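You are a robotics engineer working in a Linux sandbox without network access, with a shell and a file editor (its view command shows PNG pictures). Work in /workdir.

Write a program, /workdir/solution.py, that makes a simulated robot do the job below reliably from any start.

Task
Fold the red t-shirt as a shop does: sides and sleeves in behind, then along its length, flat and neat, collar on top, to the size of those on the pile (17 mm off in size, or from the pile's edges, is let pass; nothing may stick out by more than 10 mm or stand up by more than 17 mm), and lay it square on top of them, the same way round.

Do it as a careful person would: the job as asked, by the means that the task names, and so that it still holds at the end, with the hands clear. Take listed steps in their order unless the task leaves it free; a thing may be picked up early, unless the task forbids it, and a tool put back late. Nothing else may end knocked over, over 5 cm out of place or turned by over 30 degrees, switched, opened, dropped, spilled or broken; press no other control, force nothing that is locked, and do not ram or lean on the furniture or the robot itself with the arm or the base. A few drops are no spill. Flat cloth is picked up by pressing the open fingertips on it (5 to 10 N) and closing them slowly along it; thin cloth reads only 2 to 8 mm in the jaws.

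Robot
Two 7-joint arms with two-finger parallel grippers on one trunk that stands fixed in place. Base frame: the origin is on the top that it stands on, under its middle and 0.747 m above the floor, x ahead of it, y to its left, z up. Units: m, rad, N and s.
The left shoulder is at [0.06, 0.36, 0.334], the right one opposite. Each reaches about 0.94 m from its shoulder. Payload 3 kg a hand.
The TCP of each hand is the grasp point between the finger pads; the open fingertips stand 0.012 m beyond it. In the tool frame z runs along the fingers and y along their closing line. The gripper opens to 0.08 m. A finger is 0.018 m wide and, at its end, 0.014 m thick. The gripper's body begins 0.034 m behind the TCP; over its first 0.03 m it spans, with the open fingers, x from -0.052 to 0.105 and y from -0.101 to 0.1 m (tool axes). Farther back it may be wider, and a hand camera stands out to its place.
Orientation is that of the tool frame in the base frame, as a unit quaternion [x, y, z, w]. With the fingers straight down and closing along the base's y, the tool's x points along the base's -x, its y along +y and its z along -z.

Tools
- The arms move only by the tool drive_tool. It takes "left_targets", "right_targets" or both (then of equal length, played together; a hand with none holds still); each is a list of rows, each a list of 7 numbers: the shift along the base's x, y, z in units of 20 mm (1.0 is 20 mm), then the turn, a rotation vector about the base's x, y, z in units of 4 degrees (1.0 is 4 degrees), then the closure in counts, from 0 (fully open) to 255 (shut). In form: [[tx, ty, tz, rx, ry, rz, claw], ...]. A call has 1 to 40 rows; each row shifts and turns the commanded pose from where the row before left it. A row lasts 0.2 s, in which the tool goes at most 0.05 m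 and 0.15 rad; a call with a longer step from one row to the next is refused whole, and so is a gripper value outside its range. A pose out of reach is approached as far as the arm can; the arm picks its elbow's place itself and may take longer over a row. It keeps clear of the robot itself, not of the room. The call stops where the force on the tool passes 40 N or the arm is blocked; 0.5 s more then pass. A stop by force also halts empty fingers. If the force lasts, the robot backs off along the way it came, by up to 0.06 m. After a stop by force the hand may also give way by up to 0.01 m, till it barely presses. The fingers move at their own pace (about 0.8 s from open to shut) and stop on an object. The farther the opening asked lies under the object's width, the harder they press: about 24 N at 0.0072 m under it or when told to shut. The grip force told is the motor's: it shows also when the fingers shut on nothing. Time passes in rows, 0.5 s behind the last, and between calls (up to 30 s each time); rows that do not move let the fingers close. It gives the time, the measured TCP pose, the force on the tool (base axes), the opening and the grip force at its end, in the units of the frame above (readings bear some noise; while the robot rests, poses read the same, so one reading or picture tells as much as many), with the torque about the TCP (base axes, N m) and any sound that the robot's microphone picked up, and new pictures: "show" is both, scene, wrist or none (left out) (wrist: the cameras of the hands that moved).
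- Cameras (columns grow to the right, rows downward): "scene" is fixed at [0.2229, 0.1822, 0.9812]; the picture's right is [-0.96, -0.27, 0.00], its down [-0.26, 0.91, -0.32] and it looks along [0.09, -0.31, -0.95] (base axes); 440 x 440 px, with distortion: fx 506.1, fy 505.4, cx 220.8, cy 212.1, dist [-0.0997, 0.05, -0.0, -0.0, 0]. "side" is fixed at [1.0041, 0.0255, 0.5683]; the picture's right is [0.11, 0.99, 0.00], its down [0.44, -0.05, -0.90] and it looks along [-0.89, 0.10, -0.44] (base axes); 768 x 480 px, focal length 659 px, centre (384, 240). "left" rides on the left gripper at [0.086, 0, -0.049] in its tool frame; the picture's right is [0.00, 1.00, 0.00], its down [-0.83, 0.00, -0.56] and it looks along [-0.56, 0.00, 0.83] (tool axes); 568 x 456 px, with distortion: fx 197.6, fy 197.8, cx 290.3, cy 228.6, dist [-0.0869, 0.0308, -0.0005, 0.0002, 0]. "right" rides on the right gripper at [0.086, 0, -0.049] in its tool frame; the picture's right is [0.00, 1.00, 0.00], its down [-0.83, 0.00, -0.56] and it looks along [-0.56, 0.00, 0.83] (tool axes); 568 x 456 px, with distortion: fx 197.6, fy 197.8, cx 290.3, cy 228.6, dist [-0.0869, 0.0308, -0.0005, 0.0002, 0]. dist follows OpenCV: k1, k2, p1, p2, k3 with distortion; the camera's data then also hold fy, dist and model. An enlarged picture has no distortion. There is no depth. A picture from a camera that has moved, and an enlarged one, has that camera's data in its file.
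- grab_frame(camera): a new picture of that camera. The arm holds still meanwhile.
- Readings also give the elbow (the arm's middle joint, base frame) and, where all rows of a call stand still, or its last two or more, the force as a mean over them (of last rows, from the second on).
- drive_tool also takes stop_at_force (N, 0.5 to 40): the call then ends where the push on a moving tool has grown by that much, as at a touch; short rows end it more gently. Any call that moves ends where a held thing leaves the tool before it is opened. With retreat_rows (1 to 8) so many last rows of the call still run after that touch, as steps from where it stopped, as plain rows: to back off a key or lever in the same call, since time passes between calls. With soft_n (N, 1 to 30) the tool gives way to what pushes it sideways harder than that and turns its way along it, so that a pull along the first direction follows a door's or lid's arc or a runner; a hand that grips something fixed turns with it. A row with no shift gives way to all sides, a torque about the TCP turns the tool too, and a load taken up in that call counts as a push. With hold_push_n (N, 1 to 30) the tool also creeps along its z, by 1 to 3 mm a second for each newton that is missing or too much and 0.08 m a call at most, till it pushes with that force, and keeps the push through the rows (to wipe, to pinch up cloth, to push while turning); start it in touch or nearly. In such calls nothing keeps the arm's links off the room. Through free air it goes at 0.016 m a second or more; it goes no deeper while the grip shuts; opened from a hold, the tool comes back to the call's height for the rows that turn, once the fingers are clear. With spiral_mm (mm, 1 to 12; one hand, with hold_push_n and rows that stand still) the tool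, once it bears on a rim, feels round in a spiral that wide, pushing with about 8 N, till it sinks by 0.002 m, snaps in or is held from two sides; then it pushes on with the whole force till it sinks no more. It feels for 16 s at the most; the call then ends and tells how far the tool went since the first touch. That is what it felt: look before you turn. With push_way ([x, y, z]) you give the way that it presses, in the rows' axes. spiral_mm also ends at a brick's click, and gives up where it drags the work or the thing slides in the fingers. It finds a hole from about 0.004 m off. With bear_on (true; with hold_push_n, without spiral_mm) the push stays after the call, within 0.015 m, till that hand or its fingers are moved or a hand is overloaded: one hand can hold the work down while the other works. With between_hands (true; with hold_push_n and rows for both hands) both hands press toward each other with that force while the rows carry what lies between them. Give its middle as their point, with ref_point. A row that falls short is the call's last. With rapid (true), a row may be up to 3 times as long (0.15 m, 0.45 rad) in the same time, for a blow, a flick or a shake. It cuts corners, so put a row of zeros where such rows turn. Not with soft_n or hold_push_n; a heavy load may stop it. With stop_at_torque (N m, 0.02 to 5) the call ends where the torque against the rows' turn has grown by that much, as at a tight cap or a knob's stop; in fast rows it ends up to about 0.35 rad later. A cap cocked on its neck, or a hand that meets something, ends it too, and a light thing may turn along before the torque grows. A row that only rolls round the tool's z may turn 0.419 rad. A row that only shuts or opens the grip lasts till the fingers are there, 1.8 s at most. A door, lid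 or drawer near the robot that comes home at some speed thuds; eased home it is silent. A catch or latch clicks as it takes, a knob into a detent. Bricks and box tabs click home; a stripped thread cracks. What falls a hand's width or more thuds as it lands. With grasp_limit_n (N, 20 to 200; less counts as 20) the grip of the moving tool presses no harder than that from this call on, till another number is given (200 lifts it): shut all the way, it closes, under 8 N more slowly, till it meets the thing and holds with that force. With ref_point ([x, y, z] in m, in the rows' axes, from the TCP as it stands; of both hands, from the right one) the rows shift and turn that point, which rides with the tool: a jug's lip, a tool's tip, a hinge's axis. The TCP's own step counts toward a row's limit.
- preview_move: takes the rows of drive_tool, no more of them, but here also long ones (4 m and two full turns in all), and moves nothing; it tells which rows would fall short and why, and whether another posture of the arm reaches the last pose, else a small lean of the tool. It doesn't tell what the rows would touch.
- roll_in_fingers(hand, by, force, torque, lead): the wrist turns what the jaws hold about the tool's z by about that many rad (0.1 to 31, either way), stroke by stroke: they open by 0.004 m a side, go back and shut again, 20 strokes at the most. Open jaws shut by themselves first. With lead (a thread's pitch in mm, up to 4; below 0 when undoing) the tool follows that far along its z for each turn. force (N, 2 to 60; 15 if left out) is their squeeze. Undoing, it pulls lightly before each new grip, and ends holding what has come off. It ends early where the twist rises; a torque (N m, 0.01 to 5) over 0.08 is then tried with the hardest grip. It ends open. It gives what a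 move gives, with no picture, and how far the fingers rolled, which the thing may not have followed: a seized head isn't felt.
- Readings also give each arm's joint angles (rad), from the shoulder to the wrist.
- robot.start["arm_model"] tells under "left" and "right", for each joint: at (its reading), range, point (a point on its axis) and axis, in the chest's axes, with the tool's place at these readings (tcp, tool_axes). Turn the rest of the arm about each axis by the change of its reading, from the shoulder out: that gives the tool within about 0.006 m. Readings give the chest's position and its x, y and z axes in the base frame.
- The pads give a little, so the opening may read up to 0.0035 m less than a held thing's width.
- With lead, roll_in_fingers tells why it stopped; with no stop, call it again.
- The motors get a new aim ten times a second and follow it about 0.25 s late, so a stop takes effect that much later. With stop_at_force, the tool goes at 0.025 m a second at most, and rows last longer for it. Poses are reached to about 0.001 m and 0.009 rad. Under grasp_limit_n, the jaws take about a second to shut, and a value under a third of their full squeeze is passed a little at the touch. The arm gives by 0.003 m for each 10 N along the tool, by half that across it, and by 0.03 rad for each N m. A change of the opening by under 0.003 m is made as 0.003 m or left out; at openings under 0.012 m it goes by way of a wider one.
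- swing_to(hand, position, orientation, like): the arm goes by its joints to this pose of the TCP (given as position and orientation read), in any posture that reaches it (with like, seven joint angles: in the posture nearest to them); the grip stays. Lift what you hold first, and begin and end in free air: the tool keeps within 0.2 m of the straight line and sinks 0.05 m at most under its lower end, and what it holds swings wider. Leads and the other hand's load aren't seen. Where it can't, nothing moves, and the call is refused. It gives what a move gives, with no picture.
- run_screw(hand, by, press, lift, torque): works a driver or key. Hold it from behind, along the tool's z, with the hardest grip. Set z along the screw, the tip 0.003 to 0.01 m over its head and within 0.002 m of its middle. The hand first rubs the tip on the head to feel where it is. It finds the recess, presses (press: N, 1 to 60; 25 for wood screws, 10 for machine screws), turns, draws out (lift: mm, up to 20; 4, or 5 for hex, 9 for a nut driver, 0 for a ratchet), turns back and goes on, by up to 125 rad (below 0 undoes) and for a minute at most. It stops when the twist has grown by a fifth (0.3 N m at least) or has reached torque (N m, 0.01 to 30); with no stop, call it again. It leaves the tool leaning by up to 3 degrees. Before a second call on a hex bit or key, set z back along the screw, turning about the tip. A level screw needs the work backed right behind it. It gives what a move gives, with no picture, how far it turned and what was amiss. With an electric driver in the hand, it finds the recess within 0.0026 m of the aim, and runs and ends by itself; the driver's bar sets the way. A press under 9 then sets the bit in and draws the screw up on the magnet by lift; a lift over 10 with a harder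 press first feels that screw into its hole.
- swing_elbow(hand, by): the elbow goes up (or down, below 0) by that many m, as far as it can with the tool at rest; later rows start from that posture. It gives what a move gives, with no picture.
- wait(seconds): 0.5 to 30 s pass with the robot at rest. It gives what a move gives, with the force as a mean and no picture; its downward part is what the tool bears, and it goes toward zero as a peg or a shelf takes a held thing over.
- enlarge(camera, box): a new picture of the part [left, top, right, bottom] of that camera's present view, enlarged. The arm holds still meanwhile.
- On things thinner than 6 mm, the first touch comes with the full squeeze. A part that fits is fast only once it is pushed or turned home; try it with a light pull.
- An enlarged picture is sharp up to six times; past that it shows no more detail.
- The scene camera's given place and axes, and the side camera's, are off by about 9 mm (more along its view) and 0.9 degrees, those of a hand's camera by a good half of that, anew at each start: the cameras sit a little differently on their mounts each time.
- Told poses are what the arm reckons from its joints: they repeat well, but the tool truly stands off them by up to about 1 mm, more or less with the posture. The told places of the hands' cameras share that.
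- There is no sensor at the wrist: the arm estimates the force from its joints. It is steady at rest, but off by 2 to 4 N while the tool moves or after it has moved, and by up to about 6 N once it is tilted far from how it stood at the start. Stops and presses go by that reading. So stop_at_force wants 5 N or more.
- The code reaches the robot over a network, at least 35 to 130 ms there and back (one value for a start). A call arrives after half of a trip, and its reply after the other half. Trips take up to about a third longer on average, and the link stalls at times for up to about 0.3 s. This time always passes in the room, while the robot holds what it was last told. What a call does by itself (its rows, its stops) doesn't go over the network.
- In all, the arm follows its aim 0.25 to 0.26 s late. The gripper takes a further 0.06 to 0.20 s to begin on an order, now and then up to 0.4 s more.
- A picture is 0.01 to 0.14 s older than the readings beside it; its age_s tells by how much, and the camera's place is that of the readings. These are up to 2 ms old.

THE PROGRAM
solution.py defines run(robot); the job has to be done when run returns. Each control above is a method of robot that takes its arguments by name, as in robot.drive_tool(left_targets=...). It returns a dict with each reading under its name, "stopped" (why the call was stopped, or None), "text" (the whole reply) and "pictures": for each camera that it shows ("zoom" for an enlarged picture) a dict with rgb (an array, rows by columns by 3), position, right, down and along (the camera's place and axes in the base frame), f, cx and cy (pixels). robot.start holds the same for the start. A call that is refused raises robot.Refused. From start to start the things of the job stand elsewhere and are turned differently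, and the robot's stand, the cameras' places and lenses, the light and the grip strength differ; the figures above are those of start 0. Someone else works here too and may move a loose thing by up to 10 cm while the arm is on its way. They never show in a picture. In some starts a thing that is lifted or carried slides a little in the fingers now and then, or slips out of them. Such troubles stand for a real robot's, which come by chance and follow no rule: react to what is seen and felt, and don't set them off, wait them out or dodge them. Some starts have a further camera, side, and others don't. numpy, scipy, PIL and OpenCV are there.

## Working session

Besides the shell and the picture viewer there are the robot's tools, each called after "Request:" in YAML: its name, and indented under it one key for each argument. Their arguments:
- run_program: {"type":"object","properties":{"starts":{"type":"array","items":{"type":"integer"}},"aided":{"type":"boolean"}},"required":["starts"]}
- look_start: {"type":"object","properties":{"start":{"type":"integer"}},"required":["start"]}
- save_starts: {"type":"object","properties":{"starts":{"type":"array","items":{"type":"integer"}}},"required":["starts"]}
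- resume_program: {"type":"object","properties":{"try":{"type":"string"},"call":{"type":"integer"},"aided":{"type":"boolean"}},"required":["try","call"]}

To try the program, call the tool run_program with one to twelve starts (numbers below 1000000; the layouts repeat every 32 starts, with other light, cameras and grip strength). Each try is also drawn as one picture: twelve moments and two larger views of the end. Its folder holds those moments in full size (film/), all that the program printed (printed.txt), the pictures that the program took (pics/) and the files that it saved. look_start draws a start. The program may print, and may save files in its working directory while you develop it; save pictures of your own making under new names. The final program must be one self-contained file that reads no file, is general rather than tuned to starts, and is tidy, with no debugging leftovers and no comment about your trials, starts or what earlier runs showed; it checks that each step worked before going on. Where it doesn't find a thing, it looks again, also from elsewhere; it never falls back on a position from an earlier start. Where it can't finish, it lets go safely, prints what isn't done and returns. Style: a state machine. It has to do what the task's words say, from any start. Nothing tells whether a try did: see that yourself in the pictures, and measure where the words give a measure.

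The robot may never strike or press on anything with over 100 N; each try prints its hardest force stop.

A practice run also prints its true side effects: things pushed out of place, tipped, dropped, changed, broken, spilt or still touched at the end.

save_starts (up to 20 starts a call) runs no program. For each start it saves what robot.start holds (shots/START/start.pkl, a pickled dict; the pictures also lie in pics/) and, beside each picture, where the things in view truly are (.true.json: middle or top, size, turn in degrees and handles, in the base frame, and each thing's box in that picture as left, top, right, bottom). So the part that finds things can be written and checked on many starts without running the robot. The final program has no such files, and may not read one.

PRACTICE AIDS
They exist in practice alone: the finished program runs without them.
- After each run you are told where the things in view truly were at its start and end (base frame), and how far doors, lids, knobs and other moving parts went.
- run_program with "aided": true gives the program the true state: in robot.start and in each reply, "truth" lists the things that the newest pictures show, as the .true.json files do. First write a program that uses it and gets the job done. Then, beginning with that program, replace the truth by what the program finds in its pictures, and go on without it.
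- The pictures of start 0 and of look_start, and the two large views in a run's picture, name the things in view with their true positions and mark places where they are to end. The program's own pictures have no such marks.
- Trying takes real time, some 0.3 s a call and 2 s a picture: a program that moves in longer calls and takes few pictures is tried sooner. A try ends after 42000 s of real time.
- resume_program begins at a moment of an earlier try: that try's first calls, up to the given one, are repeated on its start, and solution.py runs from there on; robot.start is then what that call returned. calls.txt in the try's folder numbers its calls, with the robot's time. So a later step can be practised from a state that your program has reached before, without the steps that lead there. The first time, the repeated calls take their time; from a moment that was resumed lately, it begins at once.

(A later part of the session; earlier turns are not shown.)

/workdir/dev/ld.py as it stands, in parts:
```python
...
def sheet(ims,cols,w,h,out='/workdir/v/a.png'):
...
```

```bash
cd /workdir/dev; cat world.py all.sh x_dev.py; cat zs.py ov.py fin.py ps.py
```

```text
"""offline stand-in with scripted cloth: python3 world.py layouts..."""
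from ld import *
import fake,time,traceback,math
T0=pickle.load(open('/workdir/dev/truth0.pkl','rb'))
HEAP=np.array([[0.088,-0.086],[0.1,-0.09],[0.105,0.01],[0.085,0.07],[0.005,0.112],[-0.07,0.08],[-0.11,0.02],[-0.1,-0.07],[0.02,-0.09]])
class Ortho:
    def __init__(s,polys):
        s.rgb=np.full((900,1000,3),190,np.uint8); s.size=np.array([1000,900]); s.position=np.array([.3,0,5.])
        for p,c in polys: cv2.fillPoly(s.rgb,[np.int32(s.project(p)*8)],c,cv2.LINE_AA,3)
    def project(s,p): return (np.asarray(p)[...,1::-1]+[1.0,0.5])/0.002
    def unhidden(s,p): return np.ones(p.shape[:-1],bool)
def job(s):
    r=fake.Fake(S,s); j=S.Job(r)
    P=pickle.load(open(glob.glob(f'/workdir/runs/0*_start{s}/survey.pkl')[0],'rb'))['pictures']
    j.bench.picture=lambda h,data=None:S.Picture(P[h]); j.survey(); j.body.table=j.bench.table.height; j.bench.rest(); return j
def rigid(a,b,p):
    t=S.heading(b[1]-b[0])-S.heading(a[1]-a[0]); return S.Frame(b.mean(0),t).place(p-a.mean(0))
def explain(body,P):
    st={**body.now,**P.first}; paths={h:np.array([[*w.tip,w.yaw,w.pitch,w.roll] for w in v])[None] for h,v in P.ways.items()}; J,left=body.margins(paths,st,8)
    for i in range(len(next(iter(P.ways.values())))):
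        print('  ',*[f"{h[0]} {np.round(p[0,i,:3],2).tolist()}{np.round(p[0,i,3:]).astype(int).tolist()}" for h,p in paths.items()],*[f"{h[0]}.{k}{v[0,i].argmin()}={v[0,i].min():.3f}" for (h,k),v in left.items() if v[0,i].min()<dict(reach=.18,aim=-.02,room=.035,floor=.014)[k]])
def play(s,verbose=False):
    j=job(s); b=j.bench; t=T0[s]['red t-shirt']; c=np.array(t['centre'][:2]); out=[]; shots=[]
    W=dict(poly=S.Frame(c,S.heading(np.array(t['own_corners'][3][:2])-c)+44).place(HEAP),state=None)
    if s==4: b.pile.frame=S.Frame(b.pile.frame.place([.22,0]),b.pile.frame.angle-180)
    pl=lambda:b.pile.frame.place(S.packet_pattern()-[(.22-b.pile.size[0])/2,0]); pile=pl()
    b.picture=lambda h,data=None:Ortho([(pl(),(60,100,150)),(W['poly'],(150,60,50))]+[(W['poly'].mean(0)+0.025*np.array([[1,1],[1,-1],[-1,-1],[-1,1]]),(200,200,200))]*W.get('print',0)); b.enlarged=lambda h,p,_:p
    b.pile.measure_height=lambda *a:None
    def after(ways):
        st=W['state']; a=np.array([w[2].tip[:2] for w in W['plan'].ways.values()]); e=np.array([w[-3].tip[:2] for w in ways.values()]); w=next(iter(ways.values()))
        if st=='gather': W['poly']=W['poly']+e[0]-a[0]
        elif st in('draw_out','turn_round'): W['poly']=S.Frame(e[0],S.heading(e[0]-w[-6].tip[:2])).place([[0.012,0],[-0.2,0.08],[-0.42,0.11],[-0.43,0.02],[-0.45,0.02],[-0.475,-0.06],[-0.35,-0.1]])
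        elif st=='spread':
            f=S.Frame(e.mean(0),S.heading(e[0]-e[1])-90); p=S.pattern(); p[:,0]=np.minimum(p[:,0],0.34); o=np.mean([v[1].tip[:2] for v in ways.values()],0); W['poly']=S.Frame(o,f.angle).place(p+[0.04,0])
        elif st=='lay_by_hem': W['poly']=S.Frame(e.mean(0),S.heading(e[0]-e[1])-90).place(S.pattern()-[0.01,0])
        elif st in('fold_side','fold_length'):
            n=S.unit((a-e).sum(0)); p=W['poly']+0.011*n; cut=((a+e)/2@n).mean()+0.003; W['poly']=p-np.maximum(p@n-cut,0)[:,None]*n
            if st=='fold_length':
                W['print']=1
                f=S.Frame(W['poly'].mean(0),S.heading(-n)); o=f.own(W['poly']); W['poly']=f.place(S.pattern(-.0905,.0905,S.LENGTH-.235)-[S.LENGTH-.235-o[:,0].min(),-(o[:,1].min()+o[:,1].max())/2])
        elif st=='slide': W['poly']=rigid(a,e,W['poly']) if len(a)==2 else W['poly']+e[0]-a[0]
        elif st=='carry': W['poly']=pl()
        shots.append((W['poly'].copy(),a,e,st))
    for name in('carry','push'):
        if hasattr(b,name): setattr(b,name,(lambda f:lambda ways,*k:(f(ways,*k),after(ways if isinstance(ways,dict) else ways.ways))[0])(getattr(b,name)))
    press0=b.press
    def press(ways,t): j.bench.robot.floor=next(iter(ways.values())).tip[2]; r=press0(ways,t); j.bench.robot.floor=-0.006; return r
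    b.press=press
    plan0=j.body.plan
    def plan(o,*k):
        t=time.process_time()
        try: P=plan0(o,*k)
        except S.NoWay as e: W['state']!='measure_pile' and out.append(f'[{str(e)[11:] if verbose else "x"} {time.process_time()-t:.0f}s]'); raise
        if len(next(iter(P.ways.values())))>3: W['plan']=P; W['state']!='measure_pile' and out.append(f'{P.cost:.0f}'+(f'/{time.process_time()-t:.0f}s' if time.process_time()-t>2 else ''))
        if os.environ.get('D')==W['state'] and len(next(iter(P.ways.values())))>3: explain(j.body,P)
        return P
    j.body.plan=plan; state=j.inspect
    try:
        for _ in range(40):
            if not state: break
            W['state']=state.__name__
            if not state.__name__.startswith(('inspect','check')): out.append(state.__name__)
            if state.__name__=='fetch_pile': out.append(str(j.shift.tolist()))
            state=state()
    except S.Trouble as e: out.append(f'!!! {e}')
    print(s,*out,flush=True)
    im=Ortho([(np.array([b.table.normal*(b.table.far+d)+S.perp(b.table.normal)*w for d,w in((0,1),(0,-1),(1,-1),(1,1))]),(90,90,90)),(pile,(60,100,150))]+[(np.array([[x,y*k] for x,y in((-.1,.26),(.16,.26),(.16,.46),(-.1,.46))]),(30,30,30)) for k in(1,-1)]+[(np.array([0.06*S.direction(a) for a in range(0,360,30)]),(30,30,30))])
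    for i,(p,a,e,st) in enumerate(shots): cv2.polylines(im.rgb,[np.int32(im.project(p))],1,{'g':(0,0,0),'d':(255,255,0),'s':(0,160,0),'l':(255,0,0),'f':(0,0,255)}.get(st[0] if st!='slide' else 'x',(255,0,255)),2)
    cv2.imwrite(f'/tmp/w/lay{s}.png',im.rgb[200:620,150:850][::-1,::-1,::-1])
if __name__=='__main__':
    for s in map(int,sys.argv[1:]): play(s,os.environ.get('V'))
cd /workdir/dev; export OMP_NUM_THREADS=1 OPENBLAS_NUM_THREADS=1
python3 world.py $(seq 0 2 31) > /tmp/w/a0.txt 2>&1 & python3 world.py $(seq 1 2 31) > /tmp/w/a1.txt 2>&1; wait; sort -n /tmp/w/a0.txt /tmp/w/a1.txt
python3 -c "
from ld import *
sheet([(cv2.imread(f'/tmp/w/lay{s}.png')[:,:,::-1],str(s)) for s in range(32)],5,320,192)"

# ---- development helpers (not part of the final program) ----
import time, pickle
class Spy:
    """logs every call"""
    def __init__(s, robot):
        s._r=robot; s.start=robot.start; s.Refused=robot.Refused; s.n=0; s.moved=0; s.t0=time.time(); s.T=None; s.log=[]
        s._see(robot.start)
    def _see(s,r):
        for t in r.get('truth') or []:
            if t['name']=='red t-shirt': s.T=t
    def __getattr__(s,name):
        f=getattr(s._r,name)
        def g(**kw):
            r=f(**kw); s.n+=1; s._see(r)
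            if name in('drive_tool','swing_to'): s.moved=s.n
            e={k:v for k,v in r.items() if k not in('pictures',)}; e['call']=name; e['n']=s.n; e['kw']=kw; e['wall']=time.time()-s.t0
            s.log.append(e); pickle.dump(s.log,open('log.pkl','wb'))
            for c,p in (r.get('pictures') or {}).items():
                d={k:v for k,v in p.items() if k!='rgb'}; d['jpg']=cv2.imencode('.jpg',p['rgb'][:,:,::-1],[cv2.IMWRITE_JPEG_QUALITY,97,cv2.IMWRITE_JPEG_SAMPLING_FACTOR,cv2.IMWRITE_JPEG_SAMPLING_FACTOR_444])[1]; d['kw']={k:v for k,v in kw.items() if 'targets' not in k}
                pickle.dump(d,open(f'p{s.n:03d}_{c}.pkl','wb'))
            if r.get('stopped') and 'as much as was asked' not in r['stopped']: note('STOP',s.n,r['stopped'])
            for x in r['text'].split('\n'):
                if 'leant' in x or 'out of reach' in x or 'sound' in x: note('TEXT',s.n,x)
            return r
        return g
_notes=[]
def note(*a):
    _notes.append(' '.join(str(np.round(x,3).tolist()) if isinstance(x,(np.ndarray,float)) else str(x) for x in a)); open('notes.txt','w').write('\n'.join(_notes)+'\n')
def rep(b,tag):
    r=b.robot; l=b.last; T=r.T
    note(f'#{r.n}',tag,'t',l['t'],'w',round(time.time()-r.t0),*[f"| {h[0]} {np.round(l[h+'_position'],3).tolist()} F{l[h+'_ft_force']} o{l[h+'_opening']}" for h in HANDS])
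    if T: note('     ',T['own_corners'],T['neck'],T['lies_open'],T['top_z'])
    return T
"""zs.py run cols [first [last]]: zoom pictures"""
from ld import *
run=sys.argv[1]; c=int(sys.argv[2]); lo=int(sys.argv[3]) if len(sys.argv)>3 else 0; hi=int(sys.argv[4]) if len(sys.argv)>4 else 9999
fs=[f for f in sorted(glob.glob(f'../runs/{run}/p*_zoom.pkl')+glob.glob(f'../runs/{run}/p*_side.pkl')) if lo<=int(f.split('/')[-1][1:4])<=hi]
up=lambda d:d['rgb'][::-1,::-1] if d['down'][2]>0.05 else d['rgb']
sheet([(up(raw(f)),f.split('/')[-1][1:4]) for f in fs],c,1500//c,int(1500//c*0.85))
"""ov.py run... : every look of these runs, rectified, with outline, truth and the following pinch"""
from ld import *
def looks(run):
    L=log(run); sn=snaps(run); out=[]
    for i,e in enumerate(L):
        if e['call']=='enlarge' and L[i-1]['call']=='enlarge' :
            k=max([k for k in sn if k<=e['n']],default=min(sn)); b=sn[k]['bench']; ps=[]
            for j in(i-1,i):
                h=L[j]['kw']['camera']; p=pic(f'/workdir/runs/{run}/p{j+1:03d}_zoom.pkl'); m=[x for x in L[:j] if h+'_orientation' in x]
                if m: p.position+=S.rotation(pose(m[-1],h))@b['camera_shifts'][h]
                ps.append(p)
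            T=[t for x in L[:i+1] for t in x.get('truth') or [] if t['name']=='red t-shirt']
            grips=[]
            for x in L[i+1:]:
                if x['call']=='enlarge': break
                hs=[h for h in S.HANDS if x['kw'].get(h+'_targets') and x['kw'][h+'_targets'][-1][6]==255]
                if hs: grips=[pose(x,h) for h in hs]; break
            out.append((e['n'],ps,b,T[-1] if T else None,grips))
    return out
def draw(ps,b,T,grips,half=None,fit=True):
    tb=b['table']; z=tb.height+0.005
    r=S.Outline(ps,S.is_red,z,tb,S.Grid(*S.WORK_AREA,0.005)); lo,hi=r.points.min(0),r.points.max(0); half=half or (hi-lo).max()/2+0.04; c=(lo+hi)/2
    o=S.Outline(ps,S.is_red,z,tb,S.Grid(lo-.05,hi+.05,0.0015)); g=S.Grid(c-half,c+half,half/300)
    p=min(ps,key=lambda p:S.norm(p.position[:2]-c)); im=g.flatten(p,z)[0].copy()
    px=lambda xy:np.int32(g.index(xy)[...,::-1]*8)
    for k in cv2.findContours(o.mask.astype(np.uint8),0,1)[0]: cv2.polylines(im,[px(o.grid.low+k[:,0,::-1]*o.grid.cell)],1,(0,255,0),1,cv2.LINE_AA,3)
    if T:
        for i,q in enumerate(T['own_corners']+[T['neck']]): cv2.circle(im,tuple(px(q[:2])),24,(0,0,255),-1,8,3)
    for P in grips:
        d=S.direction(P[3]+90)*0.018; cv2.line(im,tuple(px(P[:2]-d)),tuple(px(P[:2]+d)),(0,255,255),2,8,3)
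    im=np.ascontiguousarray(im[::-1,::-1])
    if T:
        for i,q in enumerate(T['own_corners']+[T['neck']]): cv2.putText(im,'0123N'[i],tuple(600-px(q[:2])//8+4),0,0.6,(0,0,255),2)
    return im,o
if __name__=='__main__':
    ims=[]
    for a in sys.argv[2:]:
        run,*sel=a.split(':'); ls=looks(run)
        for n,ps,b,T,grips in ([ls[int(i)] for i in sel[0].split(',') if -len(ls)<=int(i)<len(ls)] if sel else ls[1:]):
            im,o=draw(ps,b,T,grips); ims.append((im,f'{run} #{n} A{o.area:.3f}'+(f" open {T['lies_open']} top {T['top_z']-b['table'].height:.3f}" if T else '')))
    c=int(sys.argv[1]); w=min(600,1500//c); sheet(ims,c,w,w)
"""fin.py run...: last three zooms, first rectified"""
from top import *
ims=[]
for run in sys.argv[1:]:
    L=log(run); z=[e for e in L if e['call']=='enlarge'][-3:]; p,b=P(run,z[0]['n'],z[0]['kw']['camera']); T=[t for e in L for t in e.get('truth') or [] if t['name']=='red t-shirt'][-1]
    ims+=[(rect(p,b['pile'].frame,b['pile'].top+0.016),f"{run} top {T['top_z']-b['pile'].top:.3f}")]+[raw(f"../runs/{run}/p{e['n']:03d}_zoom.pkl")['rgb'][::-1,::-1] for e in z[1:]]
sheet(ims,3,450,360)
"""ps.py run cols n...: these pictures"""
from ld import *
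run=sys.argv[1]; c=int(sys.argv[2]); ns=[]
for a in sys.argv[3:]: lo,*hi=a.split('-'); ns+=range(int(lo),int((hi or [lo])[0])+1)
fs=[f for n in ns for f in glob.glob(f'../runs/{run}/p{n:03d}_*.pkl')]
up=lambda d:d['rgb'][::-1,::-1] if d['down'][2]>0.05 else d['rgb']
sheet([(up(raw(f)),f.split('/')[-1][1:6]) for f in fs],c,1500//c,int(1500//c*0.8))
```

```bash
cd /workdir/dev; time sh all.sh 2>&1 | cut -c1-260
```

```text
0 draw_out 1 spread 3 lay_by_hem 2 fold_side 3 fold_side 4 fold_length 38 slide 2 fold_length 35 measure_pile 76/7s slide 5 30/2s carry 30/2s pat 15 1 0 1 finish
Done: the red t-shirt lies folded on the pile.
Done: the red t-shirt lies folded on the pile.
Done: the red t-shirt lies folded on the pile.
Done: the red t-shirt lies folded on the pile.
Done: the red t-shirt lies folded on the pile.
Done: the red t-shirt lies folded on the pile.
Done: the red t-shirt lies folded on the pile.
Done: the red t-shirt lies folded on the pile.
Done: the red t-shirt lies folded on the pile.
Done: the red t-shirt lies folded on the pile.
Done: the red t-shirt lies folded on the pile.
Done: the red t-shirt lies folded on the pile.
Done: the red t-shirt lies folded on the pile.
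Done: the red t-shirt lies folded on the pile.
Done: the red t-shirt lies folded on the pile.
Done: the red t-shirt lies folded on the pile.
Done: the red t-shirt lies folded on the pile.
Done: the red t-shirt lies folded on the pile.
1 draw_out 1 spread 4 lay_by_hem 2 fold_side 18 fold_side 5 fold_length 46/3s slide 1 fold_length 91 measure_pile 39 fetch_pile [-0.18, 0.28] 1 measure_pile 39 carry 39 pat 1 0 0 0 finish return_pile 1 finish
2 draw_out 6 spread 10 lay_by_hem 15/2s fold_side 14 fold_side 45 fold_length 25 slide 1 fold_length 25 measure_pile 48 carry 48 pat 0 0 0 0 finish
3 draw_out 1 spread 10 lay_by_hem 4 fold_side 3 fold_side 25 fold_length 49 slide 6 fold_length 43 measure_pile 60/6s carry 60/6s pat 2 0 0 0 finish
4 draw_out gather 0 draw_out 1 spread 9 lay_by_hem 6 fold_side 6 fold_side 32 fold_length [x 5s] 69 slide 1 fold_length 69 measure_pile 66/5s fetch_pile [0.06, 0.08] 0 measure_pile 66/5s carry 66/5s pat 0 0 0 0 finish return_pile 0 !!! the pile has not come al
5 draw_out gather 0 draw_out 1 spread 2 lay_by_hem [x 31s] !!! not enough reach for the left arm near [0.29 0.53 0.08]
6 draw_out 6 spread 2 lay_by_hem 13 fold_side 32 fold_side 28 fold_length 37 slide 5 fold_length 35 !!! not enough room for the other arm near [ 0.34 -0.22  0.16]
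7 draw_out gather 0 draw_out 1 spread 3 lay_by_hem 3 fold_side 7 fold_side 23 fold_length [x 5s] 15 slide 1 fold_length 17 measure_pile slide 3 16 fetch_pile [0.04, 0.34] 0 measure_pile 16 carry 16 pat 0 0 0 0 finish return_pile 0 finish
8 draw_out 1 spread 3 lay_by_hem 2 fold_side 3 fold_side 4 fold_length 37 slide 1 fold_length 34 measure_pile 26 fetch_pile [-0.22, 0.08] 1 measure_pile 26/2s carry 26/2s pat 0 0 0 0 finish return_pile 1 !!! the pile has not come all the way
9 draw_out 1 spread 14 lay_by_hem 5 fold_side 22 fold_side 12 fold_length 53/3s slide 3 fold_length 49/3s measure_pile 21/5s fetch_pile [-0.18, 0.3] 1 measure_pile 21/5s carry 21/5s pat 0 0 0 0 finish return_pile 1 finish
10 draw_out 1 spread 8 lay_by_hem 5 fold_side 5 fold_side 23 fold_length 111/3s slide 5 fold_length 46/3s measure_pile 18/6s fetch_pile [-0.12, 0.2] 0 measure_pile 21/6s carry 21/6s pat 0 0 0 0 finish return_pile 0 finish
11 draw_out 1 spread 16 lay_by_hem 26/10s fold_side [x 5s] [x 5s] [x 4s] [x 4s] [x 4s] 35 slide [x 4s] !!! not enough reach for the left arm near [0.16 0.11 0.08]
12 draw_out 1 spread 4 lay_by_hem 4 fold_side 4 fold_side 28 fold_length [x 5s] 29 slide 1 fold_length 29 measure_pile slide 9 8 fetch_pile [0.02, 0.34] 0 measure_pile 8 carry 8 pat 0 0 0 1 finish return_pile 0 finish
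13 draw_out 1 spread 14 lay_by_hem 4 fold_side 13 fold_side 19 fold_length 124/5s slide 2 fold_length 127/5s measure_pile [x 6s] slide 6 41 carry 41 pat 25 2 0 0 finish
14 draw_out [x 3s] gather 0 draw_out [x 3s] gather 0 draw_out [x 3s] gather 0 draw_out [x 3s] gather 0 draw_out [x 3s] gather 0 draw_out [x 3s] gather 0 draw_out [x 3s] gather 0 draw_out [x 3s] gather 0 draw_out [x 3s] gather 0 draw_out [x 3s] gather 0 draw_ou
15 draw_out 2 spread 48/5s lay_by_hem 18/4s fold_side [x 5s] [x 5s] [x 4s] 42 slide 94/4s fold_side 43 fold_side [x 4s] [x 4s] [x 5s] [x 4s] [x 4s] [x 4s] !!! there is no room for the next fold
16 draw_out 1 spread 3 lay_by_hem 6 fold_side 3 fold_side 18 fold_length 59 slide 2 fold_length 59 measure_pile 40/6s carry 40/6s pat 2 0 0 0 finish
17 draw_out [x 3s] gather 0 draw_out [x 3s] gather 0 draw_out [x 3s] gather 0 draw_out [x 3s] gather 0 draw_out [x 3s] gather 0 draw_out [x 3s] gather 0 draw_out [x 3s] gather 0 draw_out [x 3s] gather 0 draw_out [x 3s] gather 0 draw_out [x 3s] gather 0 draw_ou
18 draw_out gather 0 draw_out 1 spread 3 lay_by_hem 140/31s fold_side [x 5s] 7 slide 1 fold_side 7 fold_side [x 4s] 3 slide [x 5s] !!! not enough reach for the right arm near [ 0.31 -0.34  0.08]
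19 draw_out gather 0 draw_out 1 spread 4 lay_by_hem 18/4s fold_side 38 fold_side [x 4s] 3 slide 1 fold_side 2 fold_length [x 5s] 110 slide 1 fold_length 62/3s !!! not enough aim for the right arm near [ 0.34 -0.2   0.12]
20 draw_out gather 0 draw_out 1 spread 6 lay_by_hem 3 fold_side 7 fold_side 23 fold_length 87/3s measure_pile [x 6s] slide 16 40 fetch_pile [0.1, 0.26] 1 measure_pile 40 carry 40 pat 0 0 0 0 finish return_pile 3 finish
21 draw_out gather 0 draw_out 1 spread 4 lay_by_hem 4 fold_side 5 fold_side 21 fold_length [x 5s] 32 slide 1 fold_length 33 measure_pile 76/5s slide 7 15 fetch_pile [0.24, 0.24] 1 measure_pile 15 carry 15 pat 0 0 0 0 finish return_pile 1 finish
22 draw_out 1 spread 3 lay_by_hem 2 fold_side 7 fold_side 4 fold_length 61 slide 1 fold_length 62 measure_pile 35 carry 35/2s pat 12 1 0 1 finish
23 draw_out 1 spread 4 lay_by_hem 7 fold_side 3 fold_side 18 fold_length 59 slide 2 fold_length 60 measure_pile 34 fetch_pile [0.0, 0.24] 0 measure_pile 34 carry 34 pat 1 0 0 0 finish return_pile 0 finish
24 draw_out 1 spread 11 lay_by_hem 2 fold_side 3 fold_side 4 fold_length 38 slide 2 fold_length 34 measure_pile 58/7s carry 58/6s pat 21 2 0 0 finish
25 draw_out 1 spread 3 lay_by_hem 2 fold_side 3 fold_side 4 fold_length 42 slide 2 fold_length 47 measure_pile [x 6s] slide 6 15 carry 15 pat 13 1 0 0 finish
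26 draw_out gather 0 draw_out 1 spread 4 lay_by_hem 17/4s fold_side 36 fold_side [x 4s] 3 slide 0 fold_side 3 fold_length [x 5s] 101 slide 1 fold_length 98 !!! not enough room for the other arm near [0.47 0.21 0.11]
27 draw_out 38/3s spread 2 lay_by_hem 7 fold_side 13 fold_side 22 fold_length 24 slide 2 fold_length 23 measure_pile [x 5s] slide 8 21 fetch_pile [-0.06, 0.0] 0 measure_pile 17/2s carry 17 pat 1 0 0 0 finish return_pile 1 !!! the pile has not come all the way
28 draw_out 2 spread 16 lay_by_hem 7 fold_side 18 fold_side 16 fold_length 64 slide 5 fold_length 52/5s !!! not enough room for the other arm near [ 0.3  -0.22  0.13]
29 draw_out 1 spread 10 lay_by_hem 33/10s fold_side 4 fold_side [x 4s] 4 slide [x 4s] !!! not enough reach for the right arm near [ 0.1  -0.13  0.08]
30 draw_out 2 spread 11 lay_by_hem 3 fold_side 4 fold_side 10 fold_length 84 slide 1 fold_length 98 measure_pile 49 carry 49 pat 0 0 0 0 finish
31 draw_out 1 spread 9 lay_by_hem 3 fold_side 4 fold_side 10 fold_length 72/3s slide 1 fold_length 64/3s measure_pile 53/3s carry 53/3s pat 1 0 0 0 finish
real	7m44.644s
user	14m20.145s
sys	0m4.518s
```

```bash
cd /workdir/dev; ls ../runs | tr '\n' ' '; echo; for s in 33 35 36 41 46 54; do [ -d ../runs/031_start$s ] && { echo == $s; grep -v "^   \(press\|shut\|touch\)" ../runs/031_start$s/notes.txt | cut -c1-170 | head -40; }; done
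```

```text
004_start0 005_start0 005_start22 006_start0 007_start0 008_start0 008_start1 008_start12 008_start15 008_start17 008_start18 008_start2 008_start3 008_start4 008_start5 008_start6 008_start7 009_start0 009_start23 009_start24 009_start25 009_start31 009_start9 010_start10 010_start11 010_start13 010_start14 010_start16 010_start19 010_start20 010_start21 010_start22 010_start23 010_start8 010_start9 011_start24 011_start25 011_start26 011_start27 011_start28 011_start29 011_start30 011_start31 012_start0 013_start0 014_start0 015_start0 016_start0 017_start0 018_start0 019_start0 020_start0 021_start0 022_start0 023_start0 024_start0 025_start0 026_start0 027_start0 028_start0 029_start32 029_start36 029_start37 029_start38 029_start43 029_start46 030_start32 030_start36 030_start37 030_start38 030_start43 030_start46 031_start32 031_start33 031_start35 031_start36 031_start39 031_start54 032_start32 032_start33 032_start54 033_start32 034_start54 035_start54 036_start54 037_start54 038_start32 038_start37 038_start41 038_start50 038_start53 039_start54 040_start54 041_start54 042_start54 043_start54 044_start54 045_start54 046_start54 047_start54 048_start54 049_start54 050_start54 
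== 33
#0 (m0) survey t 0.0 w 0 open 0.22 top 0.063
#3 (m1) gauge t 2.8 w 3 open 0.22 top 0.063
   plan 0 of 1 cost 0.1 s 0.0 l [0.4, 0.0][-47, 0]->[0.4, 0.0, 0.012][-47, 0, 0]
   plan 0 of 1 cost 0.4 s 0.1 r [0.4, -0.1][37, 5]->[0.4, -0.1, 0.012][37, 5, 0]
#22 (m22) inspect t 25.4 w 18 open 0.22 top 0.063
#26 (m22) draw_out t 25.4 w 20 open 0.22 top 0.063
   plan 0 of 6 cost 1.2 s 0.1 r [0.253, 0.028][103, 4]->[0.363, -0.295, 0.018][108, 4, -16]
#34 (m34) inspect t 51.2 w 156 open 0.29 top 0.043
#39 (m35) draw_out t 54.8 w 160 open 0.29 top 0.043
   plan 0 of 6 cost 1.0 s 0.2 l [0.326, 0.014][-79, 3]->[0.363, 0.295, 0.018][-84, 11, 15]
#48 (m48) inspect t 82.6 w 277 open 0.33 top 0.047
#53 (m49) spread t 86.2 w 281 open 0.33 top 0.047
   plan 0 of 8 cost 1.8 s 0.1 l [0.363, 0.3][-1, 17]->[0.465, 0.22, 0.018][-2, 8, -1] r [0.375, -0.127][-10, 7]->[0.465, -0.22, 0.018][-16, 4, 5]
#62 (m62) inspect t 106.5 w 390 open 0.29 top 0.048
#67 (m63) draw_out t 108.1 w 393 open 0.29 top 0.048
   plan 0 of 6 cost 7.3 s 0.2 r [0.474, -0.229][-71, -7]->[0.363, -0.295, 0.018][156, -17, 8]
#76 (m76) inspect t 135.7 w 527 open 0.35 top 0.041
#82 (m78) spread t 143.6 w 534 open 0.35 top 0.041
   plan 0 of 8 cost 1.8 s 0.1 l [0.412, 0.097][-27, 3]->[0.465, 0.22, 0.018][-21, 8, 0] r [0.383, -0.323][-16, 15]->[0.465, -0.22, 0.018][-16, 7, 3]
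#91 (m91) inspect t 161.8 w 629 open 0.52 top 0.039
#96 (m92) lay_by_hem t 163.5 w 632 open 0.52 top 0.039
   plan 0 of 12 cost 4.0 s 0.6 l [0.315, 0.149][-71, 14]->[0.16, 0.138, 0.01][-85, 28, -11] r [0.304, -0.127][44, 11]->[0.16, -0.138, 0.01][22, 37, -12]
STOP 102 stopped in row 2 (left hand): the force on the tool passed its limit at 48 N (the readings are from after the stop); the commanded pose is now the measured one
PRINT lay_by_hem: a move was stopped: stopped in row 2 (left hand): the force on the tool passed its limit at 48 N (the readings are from after the stop); the commanded p
#102 (m102) recover t 175.8 w 665 open 0.51 top 0.041
#105 (m105) inspect t 180.5 w 689 open 0.53 top 0.041
#110 (m106) lay_by_hem t 183.2 w 693 open 0.53 top 0.041
   plan 0 of 12 cost 4.1 s 0.5 l [0.318, 0.147][-73, 13]->[0.16, 0.137, 0.01][-86, 27, -11] r [0.303, -0.126][45, 11]->[0.16, -0.137, 0.01][23, 36, -13]
#117 (m117) inspect t 205.9 w 791 open 0.95 top 0.022
#123 (m119) fold_side t 209.8 w 796 open 0.95 top 0.022
HALT
END t 209.8 w 796
== 35
#0 (m0) survey t 0.0 w 0 open 0.22 top 0.061
#3 (m1) gauge t 2.4 w 3 open 0.22 top 0.061
   plan 0 of 1 cost 0.8 s 0.0 l [0.338, -0.137][-61, 0]->[0.338, -0.137, 0.012][-61, 0, 0]
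   plan 0 of 1 cost 1.2 s 0.1 r [0.338, -0.137][39, 10]->[0.338, -0.137, 0.012][39, 10, 0]
#22 (m22) inspect t 23.5 w 17 open 0.22 top 0.061
#26 (m22) draw_out t 23.5 w 19 open 0.22 top 0.061
   plan 0 of 6 cost 1.3 s 0.1 r [0.273, -0.03][116, 9]->[0.358, -0.331, 0.016][127, -2, -19]
#34 (m34) inspect t 44.9 w 122 open 0.32 top 0.041
#39 (m35) draw_out t 49.6 w 127 open 0.32 top 0.041
   plan 0 of 6 cost 2.4 s 0.2 l [0.302, 0.04][-87, 6]->[0.292, 0.693, 0.016][-94, 0, 16]
#48 (m48) inspect t 70.1 w 230 open 0.41 top 0.09
#53 (m49) lay_by_hem t 73.8 w 234 open 0.41 top 0.09
   noplan 12 not enough reach for the right arm near [-0.03 -0.18  0.04]
PRINT lay_by_hem: not enough reach for the right arm near [-0.03 -0.18  0.04]
#53 (m49) recover t 73.8 w 265 open 0.41 top 0.09
#54 (m54) inspect t 105.0 w 280 open 0.41 top 0.09
#58 (m54) lay_by_hem t 105.0 w 282 open 0.41 top 0.09
   noplan 12 not enough reach for the right arm near [-0.03 -0.18  0.04]
PRINT lay_by_hem: not enough reach for the right arm near [-0.03 -0.18  0.04]
#58 (m54) recover t 105.0 w 313 open 0.41 top 0.09
HALT
END t 105.0 w 313
== 36
#0 (m0) survey t 0.0 w 0 open 0.22 top 0.061
#3 (m1) gauge t 2.2 w 3 open 0.22 top 0.061
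   plan 0 of 1 cost 0.4 s 0.0 l [0.4, 0.1][-37, 5]->[0.4, 0.1, 0.012][-37, 5, 0]
   plan 0 of 1 cost 0.3 s 0.0 r [0.425, -0.1][35, 4]->[0.425, -0.1, 0.012][35, 4, 0]
#22 (m22) inspect t 22.4 w 17 open 0.22 top 0.061
#26 (m22) draw_out t 22.4 w 19 open 0.22 top 0.061
#26 (m22) gather t 22.4 w 19 open 0.22 top 0.061
   plan 0 of 2 cost 0.2 s 0.0 r [0.22, -0.08][60, 14]->[0.325, 0.0, 0.037][60, 0, 0]
#36 (m36) inspect t 38.3 w 128 open 0.21 top 0.061
#41 (m37) draw_out t 41.5 w 134 open 0.21 top 0.061
   plan 0 of 6 cost 1.1 s 0.2 r [0.216, 0.078][131, 2]->[0.528, -0.264, 0.017][106, 3, -2]
#50 (m50) inspect t 68.8 w 264 open 0.38 top 0.042
#55 (m51) spread t 73.0 w 269 open 0.38 top 0.042
   plan 0 of 8 cost 2.0 s 0.2 l [0.353, 0.105][20, 9]->[0.549, 0.249, 0.017][27, -3, -3] r [0.536, -0.28][34, 7]->[0.626, -0.184, 0.017][34, 1, 0]
#64 (m64) inspect t 90.4 w 361 open 0.59 top 0.041
#69 (m65) spread t 92.4 w 365 open 0.59 top 0.041
   plan 0 of 8 cost 5.3 s 0.4 l [0.333, 0.103][-159, -9]->[0.549, 0.249, 0.017][-217, -1, 27] r [0.608, -0.181][38, 1]->[0.626, -0.184, 0.017][41, 1, 0]
#78 (m78) inspect t 117.3 w 498 open 0.64 top 0.045
#84 (m80) lay_by_hem t 124.3 w 507 open 0.64 top 0.045
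   plan 0 of 12 cost 3.6 s 0.8 l [0.338, 0.083][-27, 8]->[0.099, 0.124, 0.009][-2, 36, -10] r [0.415, -0.181][65, 7]->[0.146, -0.146, 0.009][41, 37, -10]
#91 (m91) inspect t 146.4 w 631 open 0.86 top 0.019
#96 (m92) fold_side t 148.9 w 634 open 0.86 top 0.019
   plan 0 of 8 cost 1.0 s 0.2 l [0.139, -0.15][-173, -5]->[0.128, -0.09, 0.011][-178, -11, 0] r [0.464, -0.13][10, 1]->[0.44, 0.004, 0.011][9, 1, 0]
#104 (m104) check_folds t 163.0 w 683 open 0.72 top 0.027
#109 (m105) fold_side t 168.2 w 688 open 0.72 top 0.027
   plan 1 of 8 cost 17.6 s 0.3 l [0.395, 0.208][12, 13]->[0.432, 0.056, 0.011][9, 7, 0] r [0.096, 0.09][192, -17]->[0.111, 0.027, 0.011][184, -24, -2]
#117 (m117) check_folds t 184.3 w 742 open 0.53 top 0.031
#122 (m118) fold_length t 189.5 w 747 open 0.53 top 0.031
HALT
END t 189.5 w 747
== 54
#0 (m0) survey t 0.0 w 0 open 0.22 top 0.057
#3 (m1) gauge t 2.2 w 3 open 0.22 top 0.057
   plan 0 of 1 cost 0.5 s 0.0 l [0.413, 0.138][-32, 6]->[0.413, 0.138, 0.012][-32, 6, 0]
   plan 0 of 1 cost 0.7 s 0.1 r [0.388, -0.112][32, 7]->[0.388, -0.112, 0.012][32, 7, 0]
#22 (m22) inspect t 23.4 w 18 open 0.22 top 0.057
#26 (m22) draw_out t 23.4 w 20 open 0.22 top 0.057
   plan 0 of 6 cost 1.3 s 0.2 r [0.251, -0.075][97, 11]->[0.363, -0.295, 0.013][105, 6, -18]
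#35 (m35) inspect t 44.6 w 117 open 0.5 top 0.031
#40 (m36) spread t 48.3 w 121 open 0.5 top 0.031
   plan 0 of 8 cost 1.7 s 0.1 l [0.45, 0.148][-39, 3]->[0.497, 0.219, 0.013][-36, 3, -1] r [0.357, -0.29][4, 18]->[0.458, -0.232, 0.013][4, 9, 1]
#49 (m49) inspect t 65.7 w 207 open 0.52 top 0.035
#54 (m50) spread t 67.5 w 211 open 0.52 top 0.035
   plan 0 of 8 cost 2.7 s 0.3 l [0.329, 0.139][4, 10]->[0.496, 0.213, 0.013][16, 1, -5] r [0.46, -0.235][15, 5]->[0.458, -0.225, 0.013][14, 8, 1]
#64 (m64) inspect t 90.9 w 322 open 0.59 top 0.039
#69 (m65) lay_by_hem t 92.7 w 326 open 0.59 top 0.039
   plan 0 of 12 cost 4.7 s 0.7 l [0.354, 0.169][-78, 11]->[0.172, 0.141, 0.005][-90, 27, -11] r [0.3, -0.11][37, 11]->[0.148, -0.142, 0.005][22, 36, -13]
#77 (m77) inspect t 116.8 w 422 open 0.96 top 0.008
#82 (m78) fold_side t 120.0 w 426 open 0.96 top 0.008
   plan 0 of 8 cost 2.1 s 0.2 l [0.141, -0.147][3, 4]->[0.148, -0.058, 0.007][18, 14, -2] r [0.449, -0.258][-5, 6]->[0.47, 0.001, 0.007][-6, 1, 0]
#90 (m90) check_folds t 138.4 w 511 open 0.72 top 0.022
#96 (m92) fold_side t 142.5 w 515 open 0.72 top 0.022
   plan 0 of 8 cost 0.7 s 0.1 l [0.488, 0.201][-4, 2]->[0.47, -0.059, 0.007][-4, 0, 0] r [0.169, 0.134][-7, 0]->[0.164, 0.06, 0.007][-14, 3, 2]
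#105 (m105) check_folds t 167.5 w 640 open 0.53 top 0.024
#111 (m107) fold_length t 171.8 w 645 open 0.53 top 0.024
HALT
END t 171.8 w 645
```

```bash
cd /workdir/dev; python3 ov.py 6 031_start54 031_start36 031_start33 2>&1 | tail -3
```

```text
(no output)
```

View /workdir/v/a.png

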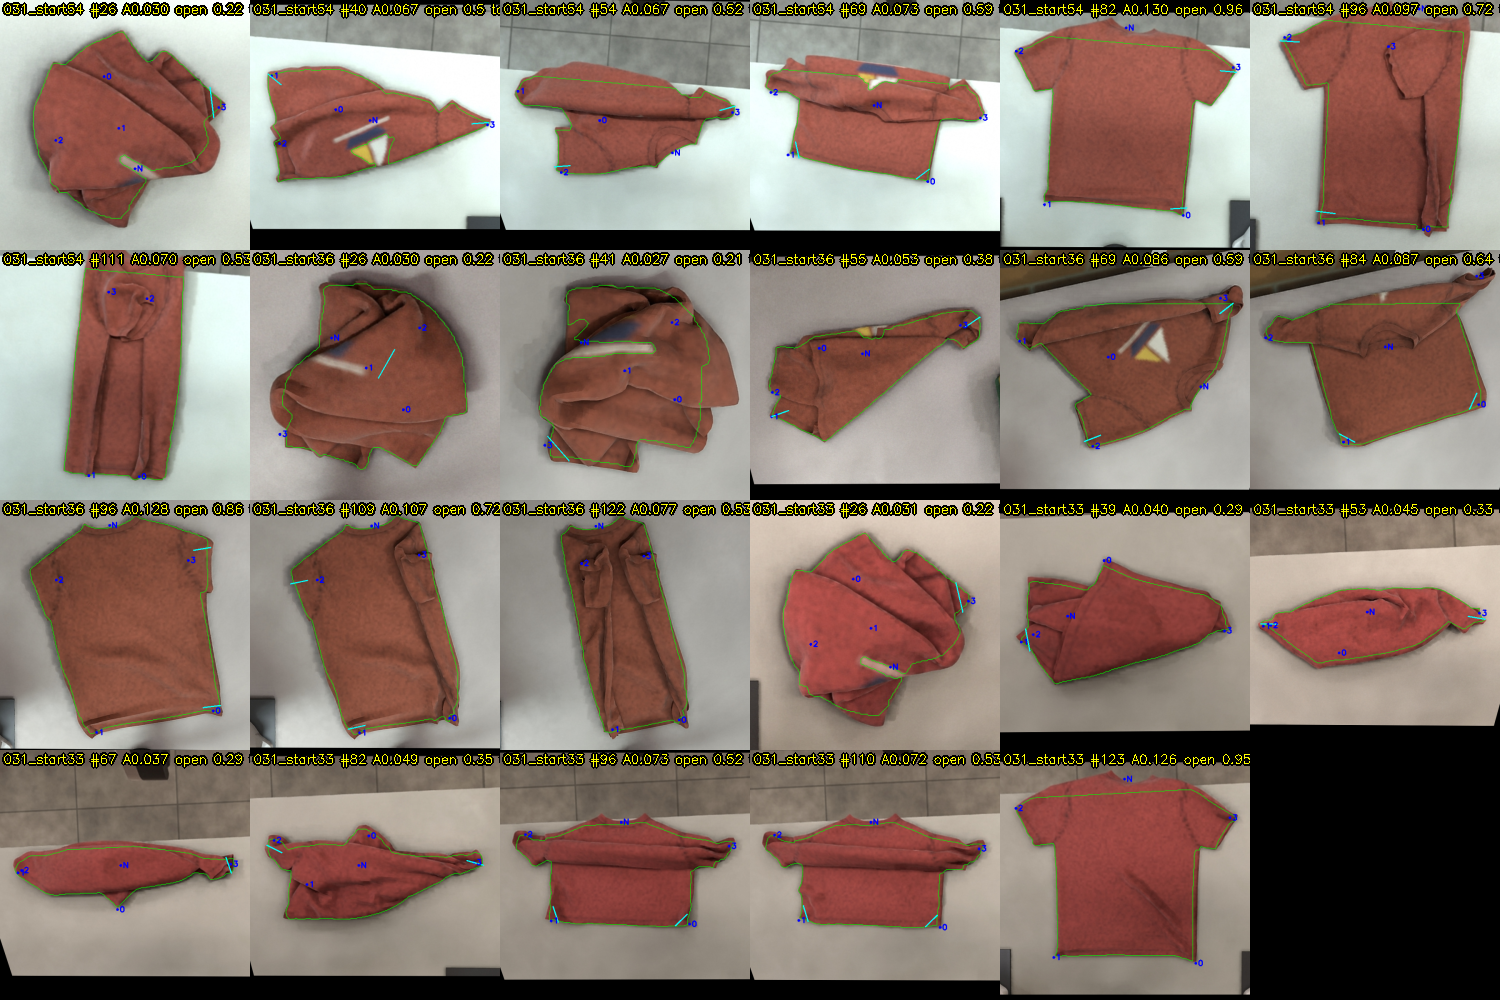

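```bash
cd /workdir/dev; python3 -c "
from ld import *
sheet([(cv2.imread(f'/tmp/w/lay{s}.png')[:,:,::-1],str(s)) for s in (2,4,5,6,11,14,15,17,18,19,26,29)],3,500,300)"
```

```text
(no output)
```

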